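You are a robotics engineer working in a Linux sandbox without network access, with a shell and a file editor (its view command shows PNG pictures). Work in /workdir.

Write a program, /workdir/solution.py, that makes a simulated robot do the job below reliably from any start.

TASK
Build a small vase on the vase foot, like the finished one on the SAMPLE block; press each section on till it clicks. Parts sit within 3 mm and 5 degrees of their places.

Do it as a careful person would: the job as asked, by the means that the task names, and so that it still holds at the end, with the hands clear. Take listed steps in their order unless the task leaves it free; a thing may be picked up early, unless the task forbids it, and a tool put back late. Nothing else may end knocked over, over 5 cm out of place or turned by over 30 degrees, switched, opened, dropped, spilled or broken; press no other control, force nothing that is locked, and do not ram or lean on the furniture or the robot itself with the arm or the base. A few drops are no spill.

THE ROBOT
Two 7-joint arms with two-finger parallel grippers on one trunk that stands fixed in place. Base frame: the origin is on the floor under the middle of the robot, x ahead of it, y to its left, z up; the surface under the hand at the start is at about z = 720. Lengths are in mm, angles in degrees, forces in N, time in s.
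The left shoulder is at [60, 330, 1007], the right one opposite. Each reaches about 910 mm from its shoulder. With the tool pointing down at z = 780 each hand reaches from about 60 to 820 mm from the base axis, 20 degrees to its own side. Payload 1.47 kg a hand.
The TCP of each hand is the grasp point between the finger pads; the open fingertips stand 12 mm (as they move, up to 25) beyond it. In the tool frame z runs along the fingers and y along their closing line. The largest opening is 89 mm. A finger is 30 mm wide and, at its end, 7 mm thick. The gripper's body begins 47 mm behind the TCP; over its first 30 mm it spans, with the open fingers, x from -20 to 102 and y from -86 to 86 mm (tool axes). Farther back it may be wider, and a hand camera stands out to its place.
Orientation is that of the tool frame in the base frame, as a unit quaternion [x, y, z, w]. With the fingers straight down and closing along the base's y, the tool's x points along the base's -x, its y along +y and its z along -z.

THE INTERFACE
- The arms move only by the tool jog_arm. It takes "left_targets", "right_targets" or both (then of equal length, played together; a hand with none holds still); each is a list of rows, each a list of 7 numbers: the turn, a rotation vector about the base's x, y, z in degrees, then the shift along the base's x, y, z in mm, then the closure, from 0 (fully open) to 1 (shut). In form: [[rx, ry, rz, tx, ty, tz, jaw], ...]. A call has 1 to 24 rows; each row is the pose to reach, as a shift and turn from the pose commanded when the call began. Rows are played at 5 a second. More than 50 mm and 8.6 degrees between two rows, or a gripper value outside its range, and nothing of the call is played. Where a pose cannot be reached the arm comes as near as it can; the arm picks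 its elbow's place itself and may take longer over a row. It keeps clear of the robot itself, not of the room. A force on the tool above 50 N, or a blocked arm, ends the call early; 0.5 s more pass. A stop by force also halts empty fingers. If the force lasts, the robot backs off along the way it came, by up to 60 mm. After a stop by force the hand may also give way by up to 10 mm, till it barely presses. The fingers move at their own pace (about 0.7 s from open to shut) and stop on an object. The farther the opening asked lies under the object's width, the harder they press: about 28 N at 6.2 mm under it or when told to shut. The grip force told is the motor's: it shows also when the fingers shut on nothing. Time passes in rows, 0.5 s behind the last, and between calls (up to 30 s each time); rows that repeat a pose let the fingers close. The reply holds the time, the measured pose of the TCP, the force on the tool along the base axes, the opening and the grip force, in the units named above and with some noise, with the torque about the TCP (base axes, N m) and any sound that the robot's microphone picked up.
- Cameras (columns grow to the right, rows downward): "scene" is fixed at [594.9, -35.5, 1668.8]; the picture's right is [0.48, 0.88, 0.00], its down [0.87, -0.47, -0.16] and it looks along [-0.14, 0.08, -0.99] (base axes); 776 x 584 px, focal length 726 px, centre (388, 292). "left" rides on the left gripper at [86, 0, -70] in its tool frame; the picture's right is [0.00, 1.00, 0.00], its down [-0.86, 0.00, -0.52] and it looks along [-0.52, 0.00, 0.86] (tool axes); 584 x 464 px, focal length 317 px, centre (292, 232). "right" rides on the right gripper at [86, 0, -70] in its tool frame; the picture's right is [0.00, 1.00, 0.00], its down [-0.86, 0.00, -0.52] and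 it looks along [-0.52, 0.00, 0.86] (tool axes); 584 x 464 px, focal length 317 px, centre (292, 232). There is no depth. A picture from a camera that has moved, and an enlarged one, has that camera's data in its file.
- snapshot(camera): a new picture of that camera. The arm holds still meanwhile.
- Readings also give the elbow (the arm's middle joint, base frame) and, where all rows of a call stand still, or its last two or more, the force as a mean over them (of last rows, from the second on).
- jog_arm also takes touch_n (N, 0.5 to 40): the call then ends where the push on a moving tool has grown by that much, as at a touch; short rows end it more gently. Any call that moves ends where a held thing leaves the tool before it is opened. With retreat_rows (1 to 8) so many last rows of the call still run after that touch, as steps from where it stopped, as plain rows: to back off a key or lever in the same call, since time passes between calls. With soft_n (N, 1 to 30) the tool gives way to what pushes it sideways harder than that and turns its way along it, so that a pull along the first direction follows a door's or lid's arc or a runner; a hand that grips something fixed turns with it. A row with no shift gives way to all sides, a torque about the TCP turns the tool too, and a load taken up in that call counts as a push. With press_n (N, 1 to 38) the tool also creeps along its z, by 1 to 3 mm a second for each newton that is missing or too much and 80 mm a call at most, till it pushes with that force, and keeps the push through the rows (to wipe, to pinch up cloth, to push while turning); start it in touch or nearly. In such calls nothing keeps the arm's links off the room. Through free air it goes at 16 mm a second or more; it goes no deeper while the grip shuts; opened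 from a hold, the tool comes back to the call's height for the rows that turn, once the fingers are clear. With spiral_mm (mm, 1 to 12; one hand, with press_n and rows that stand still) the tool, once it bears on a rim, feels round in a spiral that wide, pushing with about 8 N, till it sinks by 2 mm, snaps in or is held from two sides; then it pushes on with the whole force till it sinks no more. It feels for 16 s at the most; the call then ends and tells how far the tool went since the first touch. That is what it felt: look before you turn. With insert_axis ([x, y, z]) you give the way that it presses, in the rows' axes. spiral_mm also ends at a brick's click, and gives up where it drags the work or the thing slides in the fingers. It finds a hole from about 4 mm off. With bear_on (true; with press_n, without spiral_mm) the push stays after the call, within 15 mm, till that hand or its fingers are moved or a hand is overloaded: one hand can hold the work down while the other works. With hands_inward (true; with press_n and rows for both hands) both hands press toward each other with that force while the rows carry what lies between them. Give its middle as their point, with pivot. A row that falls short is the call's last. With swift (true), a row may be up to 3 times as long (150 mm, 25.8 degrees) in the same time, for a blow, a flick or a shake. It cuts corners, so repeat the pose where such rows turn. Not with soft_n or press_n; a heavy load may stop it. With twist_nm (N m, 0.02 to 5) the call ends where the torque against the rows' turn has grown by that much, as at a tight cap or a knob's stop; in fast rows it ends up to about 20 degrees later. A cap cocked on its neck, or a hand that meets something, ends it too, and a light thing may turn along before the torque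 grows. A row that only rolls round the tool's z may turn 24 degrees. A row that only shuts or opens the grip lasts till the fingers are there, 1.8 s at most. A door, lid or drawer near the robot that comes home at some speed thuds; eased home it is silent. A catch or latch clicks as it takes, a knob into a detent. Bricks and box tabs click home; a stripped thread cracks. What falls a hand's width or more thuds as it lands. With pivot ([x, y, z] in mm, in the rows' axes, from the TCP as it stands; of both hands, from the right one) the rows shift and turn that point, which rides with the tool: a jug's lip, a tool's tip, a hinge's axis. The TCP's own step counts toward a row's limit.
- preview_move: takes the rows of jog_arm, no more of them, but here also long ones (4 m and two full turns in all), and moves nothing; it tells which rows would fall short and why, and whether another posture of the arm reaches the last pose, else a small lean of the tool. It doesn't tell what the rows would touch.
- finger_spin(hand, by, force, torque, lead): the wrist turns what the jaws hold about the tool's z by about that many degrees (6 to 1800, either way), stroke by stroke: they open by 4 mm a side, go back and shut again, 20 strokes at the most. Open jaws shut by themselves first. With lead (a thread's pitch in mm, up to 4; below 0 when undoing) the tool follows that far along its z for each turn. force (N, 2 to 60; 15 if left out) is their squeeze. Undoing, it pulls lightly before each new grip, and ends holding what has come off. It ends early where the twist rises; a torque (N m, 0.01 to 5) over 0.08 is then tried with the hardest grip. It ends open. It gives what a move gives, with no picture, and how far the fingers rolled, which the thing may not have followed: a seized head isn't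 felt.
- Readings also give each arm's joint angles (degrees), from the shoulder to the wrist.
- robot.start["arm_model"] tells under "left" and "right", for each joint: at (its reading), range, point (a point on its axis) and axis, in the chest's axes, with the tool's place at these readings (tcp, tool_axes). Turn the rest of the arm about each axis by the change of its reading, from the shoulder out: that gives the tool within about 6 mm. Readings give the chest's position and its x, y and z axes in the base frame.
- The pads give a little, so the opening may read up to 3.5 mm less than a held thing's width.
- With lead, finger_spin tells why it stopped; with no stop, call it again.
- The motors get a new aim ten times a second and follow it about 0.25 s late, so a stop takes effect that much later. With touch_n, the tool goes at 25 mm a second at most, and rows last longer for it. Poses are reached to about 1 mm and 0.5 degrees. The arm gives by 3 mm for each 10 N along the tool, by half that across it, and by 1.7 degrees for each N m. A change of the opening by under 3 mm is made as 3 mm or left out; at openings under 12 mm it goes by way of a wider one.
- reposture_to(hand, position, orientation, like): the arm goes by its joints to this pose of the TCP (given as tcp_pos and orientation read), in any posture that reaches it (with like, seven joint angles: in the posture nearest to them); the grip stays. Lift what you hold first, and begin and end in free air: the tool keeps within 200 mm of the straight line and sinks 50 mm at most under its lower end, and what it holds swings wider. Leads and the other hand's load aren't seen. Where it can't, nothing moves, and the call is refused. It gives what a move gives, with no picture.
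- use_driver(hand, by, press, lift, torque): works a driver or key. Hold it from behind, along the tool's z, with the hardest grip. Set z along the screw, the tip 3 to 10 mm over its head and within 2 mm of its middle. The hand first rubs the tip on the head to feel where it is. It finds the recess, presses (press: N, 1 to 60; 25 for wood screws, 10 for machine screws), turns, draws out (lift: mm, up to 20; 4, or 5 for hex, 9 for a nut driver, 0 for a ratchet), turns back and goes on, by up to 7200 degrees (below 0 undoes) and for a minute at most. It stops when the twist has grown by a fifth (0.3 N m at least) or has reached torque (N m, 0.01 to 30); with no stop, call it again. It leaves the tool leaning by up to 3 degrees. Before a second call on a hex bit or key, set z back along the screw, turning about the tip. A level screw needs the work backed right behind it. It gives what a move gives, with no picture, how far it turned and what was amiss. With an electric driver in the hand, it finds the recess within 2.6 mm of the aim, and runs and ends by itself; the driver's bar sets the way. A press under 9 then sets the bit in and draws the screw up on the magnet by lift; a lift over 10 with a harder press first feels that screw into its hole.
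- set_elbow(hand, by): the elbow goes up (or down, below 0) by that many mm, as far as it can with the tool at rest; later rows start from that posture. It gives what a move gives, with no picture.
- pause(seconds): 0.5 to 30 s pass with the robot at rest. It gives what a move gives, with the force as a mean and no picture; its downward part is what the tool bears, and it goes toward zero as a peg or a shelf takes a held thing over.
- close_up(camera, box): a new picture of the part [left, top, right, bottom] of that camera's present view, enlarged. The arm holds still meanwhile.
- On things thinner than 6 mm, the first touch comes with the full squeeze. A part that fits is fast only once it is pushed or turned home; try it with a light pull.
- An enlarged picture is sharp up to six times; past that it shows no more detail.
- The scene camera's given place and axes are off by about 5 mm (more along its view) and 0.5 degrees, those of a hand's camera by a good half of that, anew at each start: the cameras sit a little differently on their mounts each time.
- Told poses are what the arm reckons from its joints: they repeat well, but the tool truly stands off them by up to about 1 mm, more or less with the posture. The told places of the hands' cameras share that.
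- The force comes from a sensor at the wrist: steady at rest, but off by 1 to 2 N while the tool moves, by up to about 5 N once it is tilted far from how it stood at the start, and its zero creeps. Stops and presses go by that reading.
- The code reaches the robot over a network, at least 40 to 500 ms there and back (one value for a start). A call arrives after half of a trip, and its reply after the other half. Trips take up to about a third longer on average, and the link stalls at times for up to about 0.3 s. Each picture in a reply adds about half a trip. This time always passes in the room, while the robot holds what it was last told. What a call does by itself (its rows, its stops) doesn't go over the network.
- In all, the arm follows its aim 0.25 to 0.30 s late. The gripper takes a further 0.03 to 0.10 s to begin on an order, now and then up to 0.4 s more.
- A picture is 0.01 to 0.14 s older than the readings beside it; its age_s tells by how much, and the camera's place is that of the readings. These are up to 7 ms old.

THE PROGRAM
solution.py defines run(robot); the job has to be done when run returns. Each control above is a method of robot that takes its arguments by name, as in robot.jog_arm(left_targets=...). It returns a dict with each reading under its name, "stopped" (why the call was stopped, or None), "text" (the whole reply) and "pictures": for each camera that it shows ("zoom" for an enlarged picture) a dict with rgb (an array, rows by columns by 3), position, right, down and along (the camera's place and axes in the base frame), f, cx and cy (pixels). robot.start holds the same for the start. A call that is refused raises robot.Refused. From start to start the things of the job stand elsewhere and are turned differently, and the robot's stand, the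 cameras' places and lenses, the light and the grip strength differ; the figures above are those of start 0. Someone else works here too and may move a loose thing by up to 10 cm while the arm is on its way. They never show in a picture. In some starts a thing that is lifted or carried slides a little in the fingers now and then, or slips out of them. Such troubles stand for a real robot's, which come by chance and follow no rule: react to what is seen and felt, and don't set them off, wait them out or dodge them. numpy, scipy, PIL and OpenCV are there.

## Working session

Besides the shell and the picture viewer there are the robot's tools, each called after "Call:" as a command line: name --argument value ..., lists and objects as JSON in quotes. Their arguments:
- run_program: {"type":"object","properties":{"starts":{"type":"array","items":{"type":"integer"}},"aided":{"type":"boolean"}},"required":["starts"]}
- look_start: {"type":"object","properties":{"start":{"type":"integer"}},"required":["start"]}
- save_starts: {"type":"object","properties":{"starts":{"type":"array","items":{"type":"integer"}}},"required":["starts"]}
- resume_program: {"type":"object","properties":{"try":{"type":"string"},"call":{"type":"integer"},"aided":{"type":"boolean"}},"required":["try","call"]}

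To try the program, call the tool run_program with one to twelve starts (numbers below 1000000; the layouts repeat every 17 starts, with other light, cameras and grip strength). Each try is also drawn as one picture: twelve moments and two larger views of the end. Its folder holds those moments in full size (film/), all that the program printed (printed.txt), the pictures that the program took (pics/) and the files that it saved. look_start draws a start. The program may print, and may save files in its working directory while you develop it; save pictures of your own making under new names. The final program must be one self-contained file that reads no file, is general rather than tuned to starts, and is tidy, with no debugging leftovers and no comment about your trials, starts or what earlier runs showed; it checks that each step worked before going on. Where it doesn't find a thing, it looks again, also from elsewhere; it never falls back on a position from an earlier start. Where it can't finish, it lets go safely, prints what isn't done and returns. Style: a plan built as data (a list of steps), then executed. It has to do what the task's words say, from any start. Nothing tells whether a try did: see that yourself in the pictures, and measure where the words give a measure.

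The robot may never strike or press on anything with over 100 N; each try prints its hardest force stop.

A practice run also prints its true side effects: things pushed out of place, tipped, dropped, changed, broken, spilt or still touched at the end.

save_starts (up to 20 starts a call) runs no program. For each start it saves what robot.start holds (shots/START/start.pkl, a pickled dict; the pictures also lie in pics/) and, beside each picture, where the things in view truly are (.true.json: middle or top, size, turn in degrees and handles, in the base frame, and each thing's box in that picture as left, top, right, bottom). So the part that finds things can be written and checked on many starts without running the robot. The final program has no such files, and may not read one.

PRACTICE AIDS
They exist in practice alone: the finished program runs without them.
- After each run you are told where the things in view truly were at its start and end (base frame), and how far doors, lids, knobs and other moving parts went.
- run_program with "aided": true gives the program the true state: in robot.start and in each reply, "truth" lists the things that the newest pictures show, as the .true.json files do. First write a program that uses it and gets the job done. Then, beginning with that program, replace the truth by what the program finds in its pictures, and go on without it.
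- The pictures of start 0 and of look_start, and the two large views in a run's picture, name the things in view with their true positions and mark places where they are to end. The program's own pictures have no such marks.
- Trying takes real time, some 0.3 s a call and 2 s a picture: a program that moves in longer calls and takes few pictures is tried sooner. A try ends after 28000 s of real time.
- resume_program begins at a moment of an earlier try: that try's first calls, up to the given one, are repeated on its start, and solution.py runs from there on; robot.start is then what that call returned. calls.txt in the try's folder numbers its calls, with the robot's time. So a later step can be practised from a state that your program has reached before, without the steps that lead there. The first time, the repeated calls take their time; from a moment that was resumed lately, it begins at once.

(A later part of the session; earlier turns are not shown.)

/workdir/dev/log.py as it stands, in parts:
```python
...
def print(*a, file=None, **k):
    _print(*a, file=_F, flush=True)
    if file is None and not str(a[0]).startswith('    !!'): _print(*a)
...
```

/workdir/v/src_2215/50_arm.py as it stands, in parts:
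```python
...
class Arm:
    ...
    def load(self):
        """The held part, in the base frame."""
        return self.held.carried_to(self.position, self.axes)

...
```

View /workdir/runs/050_start173/film.png

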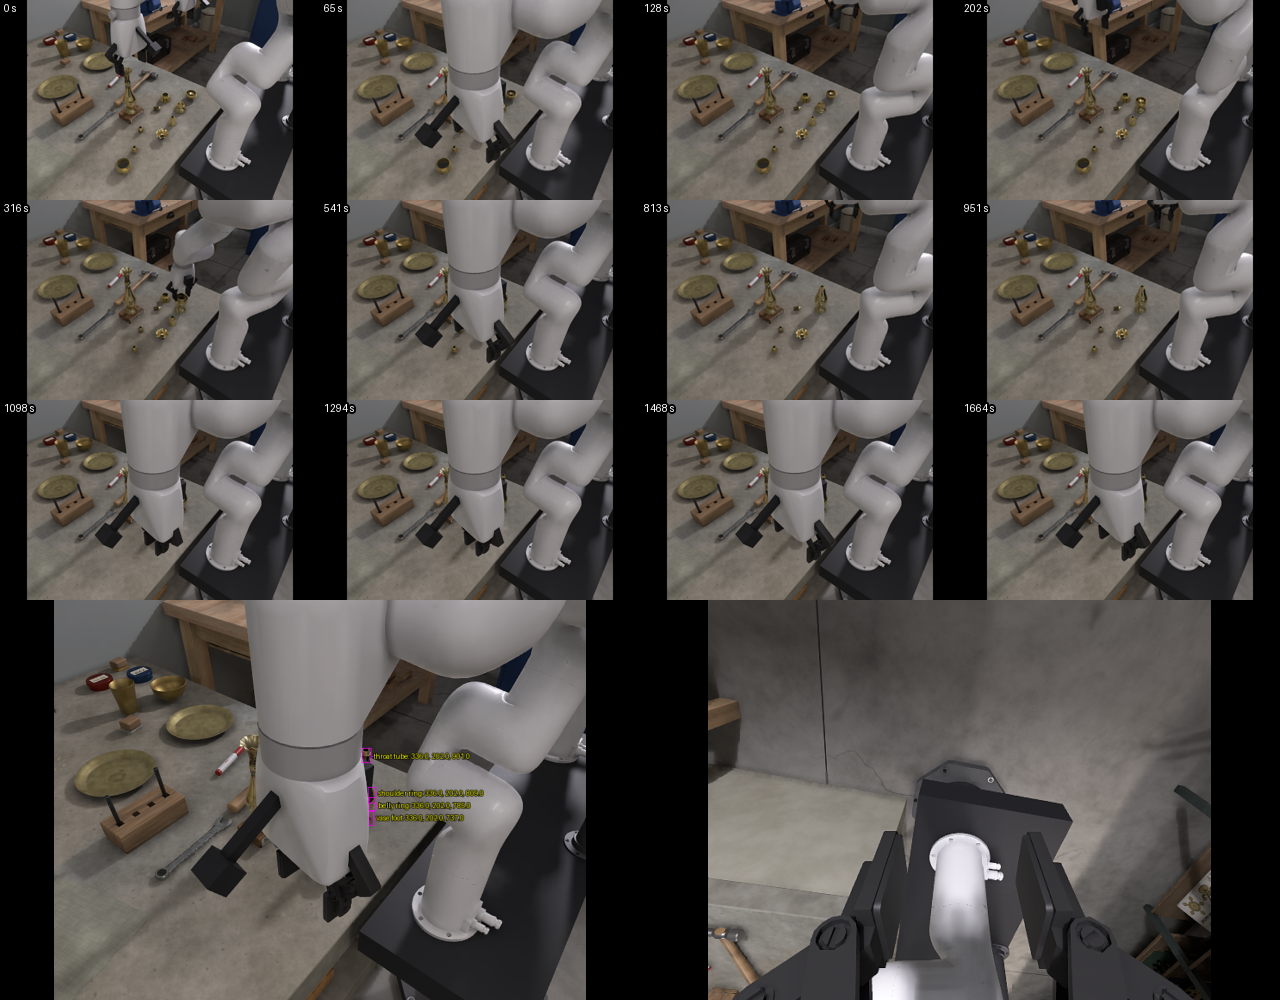

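View /workdir/runs/050_start174/film.png

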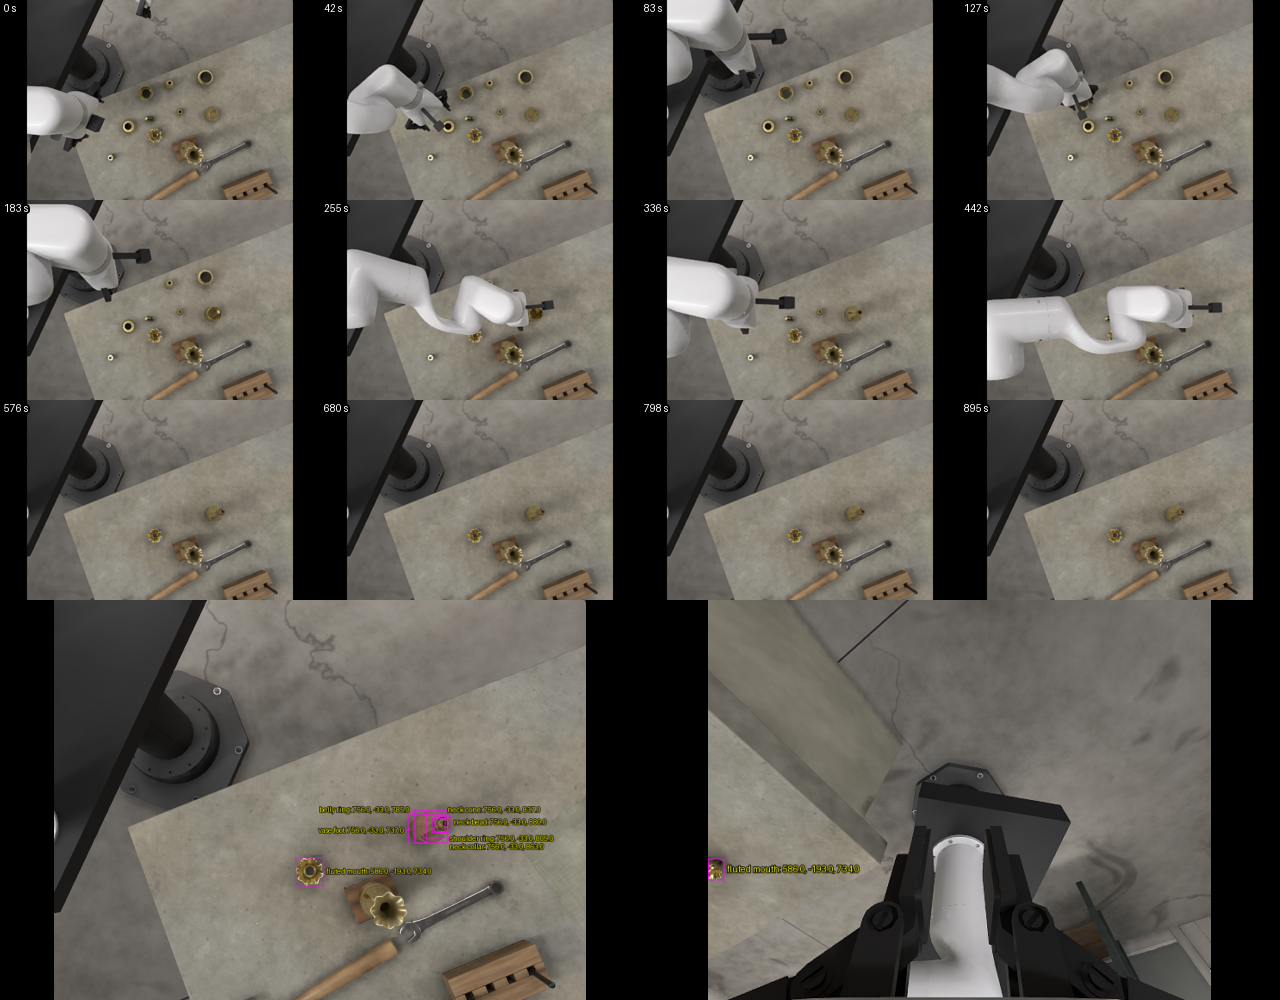

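View /workdir/runs/050_start178/film.png

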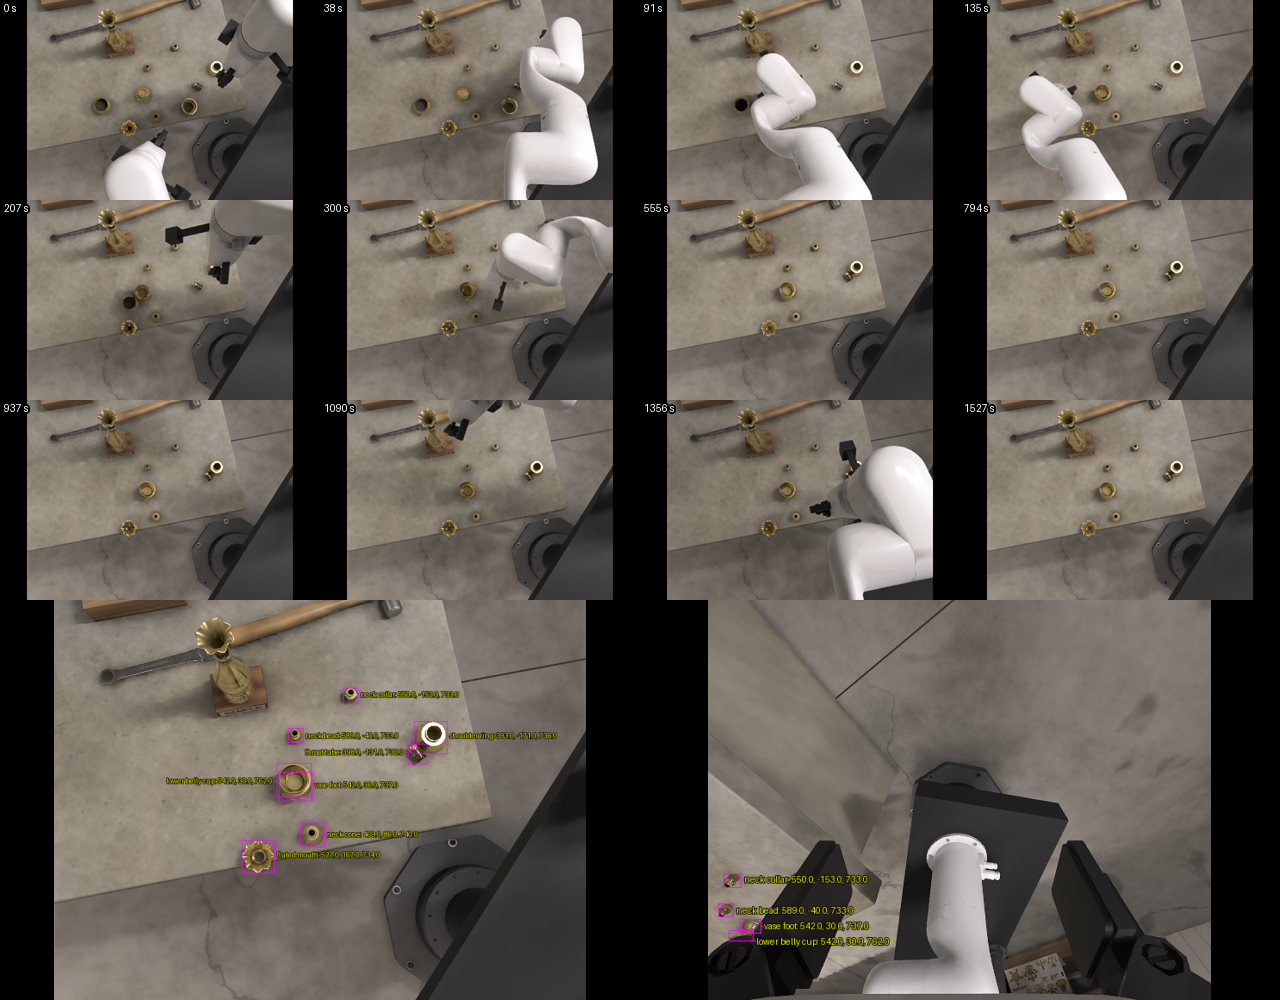

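```bash
cd /workdir && cat > dev/mont.py <<'E'
import json,glob,sys
from PIL import Image, ImageDraw
d,lo,hi=sys.argv[1],int(sys.argv[2]),int(sys.argv[3]); kind=sys.argv[4] if len(sys.argv)>4 else 'hand'
ims=[]
for f in sorted(glob.glob(f'/workdir/runs/{d}/pics/*.png')):
    n=int(f.split('/')[-1].split('_')[0])
    if not lo<=n<=hi: continue
    j=json.load(open(f.replace('.png','.json')))
    if (j['position'][2]>1400)!=(kind=='scene'): continue
    im=Image.open(f).convert('RGB').resize((250,200)); ImageDraw.Draw(im).text((3,3),f"{n} {[round(v) for v in j['position']]}",fill='red'); ims.append(im)
ims=ims[:36]
M=Image.new('RGB',(1500,200*((len(ims)+5)//6)))
for k,im in enumerate(ims): M.paste(im,(k%6*250,k//6*200))
M.save(sys.argv[5] if len(sys.argv)>5 else '/workdir/m.jpg')
E
cat > dev/calls.py <<'E'
import sys
L=[l.split() for l in open(f'/workdir/runs/{sys.argv[1]}/calls.txt')]
t0=0;out=[]
for l in L:
    t=float(l[1]); out.append(f"{l[0]}:{'S' if l[3]=='snapshot' else l[3][0] if l[3]!='set_elbow' else 'e'}{t-t0:.1f}"); t0=t
print(' '.join(out[int(sys.argv[2]):int(sys.argv[3])]))
E
python3 dev/calls.py 050_start174 270 450; echo; python3 dev/calls.py 050_start173 440 690; ls runs/050_start173/pics/*scene.png | xargs -n1 basename | tr '\n' ' '
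```

```text
271:j1.4 272:j2.0 273:j1.4 274:j1.7 275:j2.5 276:r3.0 277:S0.0 278:c0.8 279:c0.6 280:c0.1 281:j12.0 282:r2.9 283:j3.2 284:c0.1 285:j2.8 286:c0.0 287:j2.7 288:c0.1 289:j4.0 290:c0.0 291:j3.8 292:e2.2 293:c0.0 294:j3.7 295:r2.8 296:S0.1 297:c0.6 298:c0.5 299:c0.1 300:r12.9 301:j5.0 302:c0.0 303:j1.5 304:c0.1 305:j1.5 306:j2.8 307:j0.9 308:j2.3 309:j1.6 310:j5.4 311:j3.4 312:e1.0 313:c0.1 314:c0.5 315:j2.3 316:j2.4 317:j3.4 318:j3.9 319:j5.3 320:j2.6 321:j1.6 322:j6.7 323:j5.2 324:j3.8 325:j5.2 326:j2.6 327:j1.6 328:j6.5 329:j5.1 330:j4.2 331:j5.3 332:j2.6 333:j1.6 334:j6.6 335:j4.2 336:j3.7 337:j5.3 338:j2.6 339:j1.6 340:j6.5 341:j4.5 342:j3.6 343:j5.3 344:j2.3 345:j1.6 346:j6.5 347:j4.0 348:j4.0 349:j5.3 350:j2.8 351:j1.6 352:j6.5 353:j3.4 354:j3.9 355:j5.2 356:j2.6 357:j1.6 358:j6.7 359:j4.6 360:j4.0 361:j5.3 362:j2.6 363:j1.6 364:j6.5 365:j5.4 366:j1.2 367:j4.0 368:j5.4 369:j2.8 370:j1.6 371:j7.4 372:j5.0 373:j4.6 374:j5.2 375:j2.8 376:j1.6 377:j6.6 378:j4.8 379:j3.5 380:j5.2 381:j2.8 382:j1.6 383:j6.5 384:j3.5 385:j3.6 386:j5.3 387:j2.8 388:j1.6 389:j6.3 390:j4.6 391:j3.8 392:j5.3 393:j2.8 394:j1.6 395:j6.7 396:j4.7 397:j4.1 398:j5.3 399:j2.9 400:j1.6 401:j7.2 402:j2.7 403:j4.0 404:j5.4 405:j2.6

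441:c0.6 442:c0.3 443:j4.8 444:c0.2 445:j1.6 446:c0.2 447:j1.7 448:j1.9 449:j2.5 450:j1.7 451:j4.4 452:c0.2 453:c0.7 454:j1.9 455:c0.2 456:c0.7 457:j1.9 458:j4.3 459:j1.5 460:j1.5 461:j1.6 462:j1.5 463:j1.7 464:j1.5 465:j2.0 466:j1.9 467:r3.0 468:S0.2 469:c0.9 470:c0.7 471:c0.4 472:c3.4 473:r20.7 474:j1.7 475:S0.2 476:c0.5 477:c0.3 478:j5.3 479:e1.2 480:S0.1 481:c0.6 482:c0.3 483:j20.8 484:S0.2 485:c0.5 486:c0.3 487:j16.4 488:c0.2 489:j1.5 490:c0.1 491:j1.7 492:j2.9 493:j2.3 494:j1.8 495:j6.5 496:j4.3 497:j2.3 498:j3.2 499:j1.7 500:j1.9 501:j3.8 502:r2.4 503:S0.2 504:c0.9 505:c0.8 506:c0.3 507:c0.2 508:c0.3 509:r15.5 510:j1.7 511:S0.2 512:c0.5 513:c0.3 514:j6.1 515:c0.2 516:j1.7 517:c0.2 518:j1.6 519:j3.0 520:j2.3 521:j1.7 522:j5.5 523:j2.6 524:e1.1 525:c0.2 526:c0.7 527:j1.7 528:c0.2 529:c0.7 530:j1.8 531:j2.4 532:j1.6 533:j1.5 534:j1.5 535:c0.2 536:c0.7 537:j1.8 538:c0.2 539:c0.7 540:j1.9 541:j4.3 542:j1.5 543:j1.6 544:j1.5 545:j1.6 546:j1.9 547:j4.3 548:r3.6 549:S0.2 550:c1.1 551:c0.8 552:c0.3 553:c0.3 554:c3.1 555:r18.6 556:j1.8 557:S0.2 558:c0.5 559:c0.3 560:j5.7 561:c0.2 562:j4.5 563:r3.3 564:S0.2 565:c0.9 566:c0.8 567:c0.3 568:c0.3 569:c3.0 570:r18.9 571:j1.7 572:S0.2 573:c0.5 574:c0.3 575:j4.9 576:r3.2 577:r3.3 578:j3.8 579:c0.2 580:j5.0 581:r3.2 582:S0.1 583:c1.0 584:c0.7 585:c0.3 586:c0.3 587:c2.9 588:r18.8 589:j1.7 590:S0.2 591:c0.6 592:c0.3 593:j6.1 594:c0.2 595:j3.8 596:r3.4 597:S0.2 598:c0.9 599:c0.8 600:c0.3 601:c2.4 602:r14.9 603:j1.8 604:S0.1 605:c0.6 606:c0.3 607:j3.2 608:r3.3 609:r3.0 610:j2.8 611:c0.2 612:j4.2 613:r3.1 614:S0.2 615:c0.9 616:c0.8 617:c0.3 618:c0.3 619:c3.3 620:r19.7 621:j1.7 622:S0.2 623:c0.6 624:c0.2 625:c0.3 626:j9.1 627:r3.3 628:r3.3 629:j3.7 630:c0.2 631:j5.1 632:r3.1 633:S0.2 634:c0.9 635:c0.8 636:c0.3 637:c0.3 638:c3.3 639:r19.0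 640:j1.7 641:S0.2 642:c0.5 643:c0.3 644:j6.0 645:c0.2 646:j5.1 647:r3.4 648:S0.2 649:c0.9 650:c0.7 651:c0.3 652:c0.3 653:c3.1 654:r19.3 655:j1.8 656:S0.2 657:c0.5 658:c0.3 659:j9.6 660:r3.3 661:r3.1 662:j3.7 663:c0.2 664:j5.0 665:r3.2 666:S0.2 667:c0.9 668:c0.8 669:c0.2 670:c0.3 671:c3.4 672:r19.7 673:j1.7 674:S0.2 675:c0.5 676:c0.3 677:j5.5 678:c0.2 679:j5.2 680:r3.3
000_scene.png 007_scene.png 071_scene.png 122_scene.png 162_scene.png 205_scene.png 234_scene.png 286_scene.png 340_scene.png 356_scene.png 375_scene.png 395_scene.png 414_scene.png 476_scene.png 512_scene.png 548_scene.png 595_scene.png 610_scene.png 628_scene.png 643_scene.png 660_scene.png 679_scene.png 694_scene.png 712_scene.png 
```

```bash
cd /workdir; wc -l src/*.py; cat src/25_motion.py
```

```text
    69 src/10_head.py
   232 src/20_shapes.py
   249 src/25_motion.py
   310 src/30_vision.py
   322 src/35_survey.py
   165 src/50_arm.py
   288 src/60_grips.py
   550 src/70_skills.py
  2185 total
# ---------------------------------------------------------------------------
# Reach, clearance and routes
# ---------------------------------------------------------------------------

SIDES = {"left": 1.0, "right": -1.0}
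MAX_OPENING = 88.9
PAD_HALF_WIDTH = 16.0
UPPER_ARM, FOREARM, FOREARM_CRANK = 297.7, 351.2, np.radians(12.75)
WRIST_OFFSET, TOOL_LENGTH = 76.0, 246.8
CLUTTER_TOP, TRAVEL_HEIGHT, HIGH_UP = TABLE_Z + 32.0, 52.0, 1100.0
MAP_CORNER, MAP_CELL, MAP_CELLS = np.array([-200.0, -900.0]), 3.0, (500, 600)


def shoulder_of(side):
    return np.array([60.0, 330.0 * SIDES[side], 1007.0])


def parking_pose(side):
    return np.array([120.0, 640.0 * SIDES[side], HIGH_UP, 79.0 * SIDES[side], 0.0])


def raised_pose(side, place):
    """An easy pose high above the table, on the way from the shoulder to a place."""
    yaw = SIDES[side] * np.clip(SIDES[side] * azimuth(place - shoulder_of(side)), -50, 79)
    return np.array([*(shoulder_of(side) + 440 * heading(yaw))[:2], HIGH_UP, yaw, 0.0])


def tool_axes(poses):
    """The tool's x, y and z as the columns of one matrix per pose."""
    out = heading(poses[..., 3])
    tilt = np.radians(poses[..., 4])[..., None]
    x = out * np.cos(tilt) + UP * np.sin(tilt)
    z = out * np.sin(tilt) - UP * np.cos(tilt)
    return np.stack([x, np.cross(z, x), z], -1)


def shifted(poses, by):
    out = np.array(poses, float)
    out[..., :3] += by
    return out


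def finger_tip(opening):
    """How far the fingertips stand beyond the TCP; the linkage swings them out as they close."""
    return np.sqrt(55.0 ** 2 - (opening / 2 - 9.0) ** 2) - 29.74


def posture(side, poses):
    """The elbow-up posture at each pose: (strain, points along the links).

    The strain is 0 for an easy pose and passes 1 where a joint nears a limit, the wrist would flip or the
    hand would meet the robot.
    """
    shoulder, axes = shoulder_of(side), tool_axes(poses)
    x, z = axes[..., 0], axes[..., 2]
    back = poses[:, :3] - TOOL_LENGTH * z
    outward = heading(azimuth(poses[:, :3] - shoulder))
    offset = unit(np.cross(z, np.cross(UP, outward)))
    for _ in range(6):
        wrist = back - WRIST_OFFSET * offset
        span = np.linalg.norm(wrist - shoulder, axis=1, keepdims=True)
        line = (wrist - shoulder) / span
        normal = unit(np.cross(UP, line))
        along = np.clip((UPPER_ARM ** 2 - FOREARM ** 2 + span ** 2) / (2 * span), -UPPER_ARM, UPPER_ARM)
        elbow = shoulder + line * along + np.cross(line, normal) * np.sqrt(UPPER_ARM ** 2 - along ** 2)
        bone = unit(wrist - elbow)
        forearm = bone * np.cos(FOREARM_CRANK) + np.cross(normal, bone) * np.sin(FOREARM_CRANK)
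        offset = unit(forearm - z * np.sum(forearm * z, 1, keepdims=True))
    bend = angle_between(forearm, z)
    twist = angle_between(unit(np.cross(forearm, z)), normal)
    turn = poses[:, 3] - azimuth(outward)
    roll = np.degrees(np.arctan2(np.sum(np.cross(x, offset) * z, 1), np.sum(x * offset, 1)))
    roll = turn + wrap(roll - turn)
    beside = apart(wrist, shoulder)
    from_other = apart(np.stack([back, poses[:, :3]]), shoulder * [1, -1, 1]).min(0)
    strain = np.max([(span[:, 0] - 590) / 50, (260 - beside) / 90, (35 - bend) / 23, (bend - 120) / 30,
                     (twist - 55) / 85, (np.abs(roll) - 80) / 125, (290 - from_other) / 80, (110 - back[:, 0]) / 70,
                     np.zeros(len(poses))], 0)
    steps = np.linspace(0, 1, 8)[None, :, None]
    links = np.concatenate([back[:, None] + (wrist - back)[:, None] * steps[:, 3::3],
                            wrist[:, None] + (elbow - wrist)[:, None] * steps], 1)
    return strain, links


def hand_spheres(opening):
    """Rows of (x, y, z, radius) in the tool frame that enclose the hand, with room to spare."""
    tip, half = finger_tip(opening), opening / 2
    knuckle = np.interp(opening, [0, 27, 58, 89], [52, 65, 77, 86])
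    knuckle_z = np.interp(opening, [0, 27, 58, 89], [-39, -44, -53, -66])
    rows = []
    for s in (-1, 1):
        rows += [(x, s * (half + 3.5), tip - z, 4.5) for x in (-12.5, -6, 0, 6, 12.5) for z in (4, 12, 22, 33)]
        rows += [(x, s * (half + 9), tip - z, 6) for x in (-5, 5) for z in (14, 24, 34)]
        rows += [(0, s * (half + 10), tip - 44, 17), (0, s * (knuckle - 8), knuckle_z, 17),
                 (0, s * (half + knuckle) / 2, (tip - 44 + knuckle_z) / 2, 17)]
    rows += [(x, y, -60, 20) for x in (-8, 18) for y in (-38, -13, 13, 38)]
    rows += [(x, y, z, 32) for x in (-7, 11) for y in (-26, 0, 26) for z in (-90, -125)]
    rows += [(-43, y, z, 22) for y in (-7, 7) for z in (-92, -108)]
    rows += [(93, 0, -81, 26), (70, 0, -98, 14), (52, 0, -110, 14)]
    rows += [(0, 0, z, 56) for z in (-165, -205, -250)]
    return np.array(rows, float)


def map_cells(points):
    cells = np.clip(np.round((points[..., :2] - MAP_CORNER) / MAP_CELL), 0, np.array(MAP_CELLS) - 1).astype(int)
    return cells[..., 0], cells[..., 1]


@dataclass
class Obstacles:
    """What a hand has to mind."""
    columns: np.ndarray    # upright cylinders, as rows of (x, y, radius, top)
    clutter: np.ndarray    # per cell of the table, the distance to low clutter
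    places: np.ndarray     # where parts have stood, which is surely on the table
    snags: list            # hand poses that have been tried in vain

    @cached_property
    def overhang(self):
        """Per cell: how far beyond the table's edge it may lie."""
        unknown = np.ones(MAP_CELLS, np.uint8)
        cv2.fillConvexPoly(unknown, cv2.convexHull(np.stack(map_cells(self.places)[::-1], 1).astype(np.int32)), 0)
        return np.maximum(cv2.distanceTransform(unknown, cv2.DIST_L2, 5) * MAP_CELL - 15, 0)

    @cached_property
    def hazard(self):
        """Per cell: how bad it is to carry a part there, where it might land on something or miss the table."""
        taken = np.zeros(MAP_CELLS, np.uint8)
        for column in self.columns:
            cv2.circle(taken, [int(k) for k in map_cells(column)[::-1]], round((column[2] + 25) / MAP_CELL), 1, -1)
        return 4 * ((taken > 0) | (self.clutter < 25) | (self.overhang > 0)) + np.minimum(self.overhang / 5, 8)

    def room(self, places, tall_margin=0.0):
        """How far each place lies from the nearest thing; tall things count as that much nearer."""
        return np.min([self.clutter[map_cells(places)]] + [
            apart(places, column) - column[2] - tall_margin * (column[3] > TABLE_Z + 70) for column in self.columns], 0)

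    def snagged(self, poses):
        """What it costs each pose to be like those that have been tried in vain."""
        return sum(3 * np.cos(np.radians(poses[:, 3] - snag[3])) ** 2 * np.exp(-np.abs(poses[:, 4] - snag[4]) / 60)
                   * (apart(poses, snag) < 20) for snag in self.snags)

    def check(self, side, poses, spheres):
        """Per pose of a hand made of these spheres: (strain, least gap to anything, height over the table).

        The clutter is known less surely than the columns, so it narrows a gap but never quite shuts it.
        """
        strain, links = posture(side, poses)
        centres = poses[:, None, :3] + np.einsum("nij,kj->nki", tool_axes(poses), spheres[:, :3])
        centres = np.concatenate([centres, links], 1)
        radii = np.concatenate([spheres[:, 3], np.full(links.shape[1], 70.0)])

        def gap_to(aside, top):
            above = centres[..., 2] - top
            distance = np.where((aside > 0) & (above > 0), np.hypot(aside, above), np.maximum(aside, above))
            return (distance - radii).min(1)

        gap = 5 * np.logaddexp(0, np.clip(gap_to(self.clutter[map_cells(centres)], CLUTTER_TOP), -20, 60) / 5) - 3
        for x, y, radius, top in self.columns:
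            gap = np.minimum(gap, gap_to(np.hypot(centres[..., 0] - x, centres[..., 1] - y) - radius, top))
        return strain, gap, (centres[..., 2] - radii).min(1) - TABLE_Z

    def cost(self, side, poses, spheres):
        """How awkward each pose is; infinite where it is out of reach or uses up all the room to spare."""
        strain, gap, height = self.check(side, poses, spheres)
        crowding = (np.clip(25 - gap, 0, 25) / 12) ** 2 + np.interp(gap, [-4.5, 0, 3], [20, 5, 0])
        return np.where((strain < 1) & (gap > -4.5) & (height > -2), 3 * strain ** 2 + strain + crowding, np.inf)

    def cost_with_lift(self, side, poses, spheres, lift):
        """The cost of each pose or of the one `lift` above it, whichever is higher."""
        return self.cost(side, np.vstack([poses, shifted(poses, UP * lift)]), spheres).reshape(2, -1).max(0)


def between(start, goal, step, turn):
    """Poses from after `start` to `goal`, no more than `step` and `turn` apart."""
    change = goal - start
    count = max(np.linalg.norm(change[:3]) / step, np.linalg.norm(change[3:]) / turn, 1)
    return start + change * np.linspace(0, 1, int(np.ceil(count)) + 1)[1:, None]


def way_points(side, start, goal, count, rng):
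    """Poses scattered about the arc around the shoulder from start to goal, and above and behind both ends."""
    shoulder, ends = shoulder_of(side), np.array([start, goal])
    bearings = azimuth(ends[:, :3] - shoulder)
    polar = np.column_stack([apart(ends, shoulder), bearings, ends[:, 2], ends[:, 3] - bearings, ends[:, 4]])
    share = np.clip(rng.uniform(-0.25, 1.25, (count, 1)), 0, 1)
    share = np.where(rng.random((count, 1)) < 0.3, rng.random((count, 5)), share)
    points = polar[0] + share * (polar[1] - polar[0])
    points += rng.random((count, 1)) ** 2 * rng.normal([-50, 0, 0, 0, 0], [120, 12, 0, 50, 20], (count, 5))
    kind = rng.integers(3, size=count)
    points[:, 2] = np.where(kind, ends[:, 2].min(), points[:, 2]) + rng.exponential(np.array([25, 20, 120])[kind])
    points = np.minimum(points, [polar[:, 0].max() + 60, np.inf, HIGH_UP, np.inf, np.inf])
    places = shoulder[:2] + points[:, :1] * heading(points[:, 1])[:, :2]
    near_ends = [shifted(end, way * length) for end in ends for way in (UP, -tool_axes(end)[:, 2])
                 for length in (15, 30, 60, 100, 160, 230)]
    return np.vstack([near_ends, np.column_stack([places, points[:, 2], points[:, 3] + points[:, 1], points[:, 4]])])


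def cheapest_chain(nodes, neighbours, leg_cost, leg_is_clear):
    """The nodes along the cheapest clear way from the first to the last, going from neighbour to neighbour, or None."""
    distances = np.linalg.norm(nodes[:, None] - nodes, axis=2)
    near = (distances > 0) & (distances <= np.sort(distances, 1)[:, [min(neighbours, len(nodes) - 1)]])
    a, b = np.nonzero(near | near.T)
    graph, checked = csr_matrix((leg_cost(nodes[a], nodes[b]), (a, b)), near.shape), set()
    while True:
        previous, chain = dijkstra(graph, indices=0, return_predecessors=True)[1], [len(nodes) - 1]
        while chain[0] > 0:
            chain.insert(0, previous[chain[0]])
        legs = set(zip(chain, chain[1:])) - checked
        if chain[0] < 0 or not legs:
            return None if chain[0] < 0 else nodes[chain]
        checked |= legs
        for a, b in legs:
            if not leg_is_clear(nodes[a], nodes[b]):
                graph[a, b] = graph[b, a] = np.inf


def find_route(side, start, goal, spheres, obstacles, laden, rng):
    """A chain of straight moves from start to goal that is in reach and clear, or None.

    A laden hand keeps low and over the bare table where it can.
    """
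    ends = np.array([start, goal])
    end_strain, end_gap, end_height = obstacles.check(side, ends, spheres)

    def clear(poses):
        strain, gap, height = obstacles.check(side, poses, spheres)
        from_ends = np.linalg.norm(poses[:, None] - ends, axis=2)
        return ((strain <= max(1.0, end_strain.max() + 0.05))
                & (gap >= np.minimum(15.0, (end_gap - 1.5 + 0.1 * np.maximum(from_ends - 30, 0)).min(1)))
                & (height >= np.minimum(TRAVEL_HEIGHT - 4, (end_height - 2.5 + 0.25 * from_ends).min(1))))

    def leg_is_clear(one, other):
        return clear(between(one, other, 10, 4)).all()

    def leg_cost(one, other):
        passed = np.linspace(one, other, 9)
        risk = np.maximum(passed[..., 2] - ends[:, 2].min(), 0) / 60 + obstacles.hazard[map_cells(passed)]
        return 10 + np.linalg.norm(other - one, axis=1) + laden * apart(one, other) * risk.mean(0)

    if not (laden and apart(start, goal) > 120) and leg_is_clear(start, goal):
        return goal[None]
    for count in (300, 1000):
        nodes = way_points(side, start, goal, 2 * count, rng)
        chain = cheapest_chain(np.vstack([start, nodes[clear(nodes)][:count], goal]), 16, leg_cost, leg_is_clear)
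        if chain is not None:
            return cheapest_chain(chain, len(chain), leg_cost, leg_is_clear)[1:]
    return None
```

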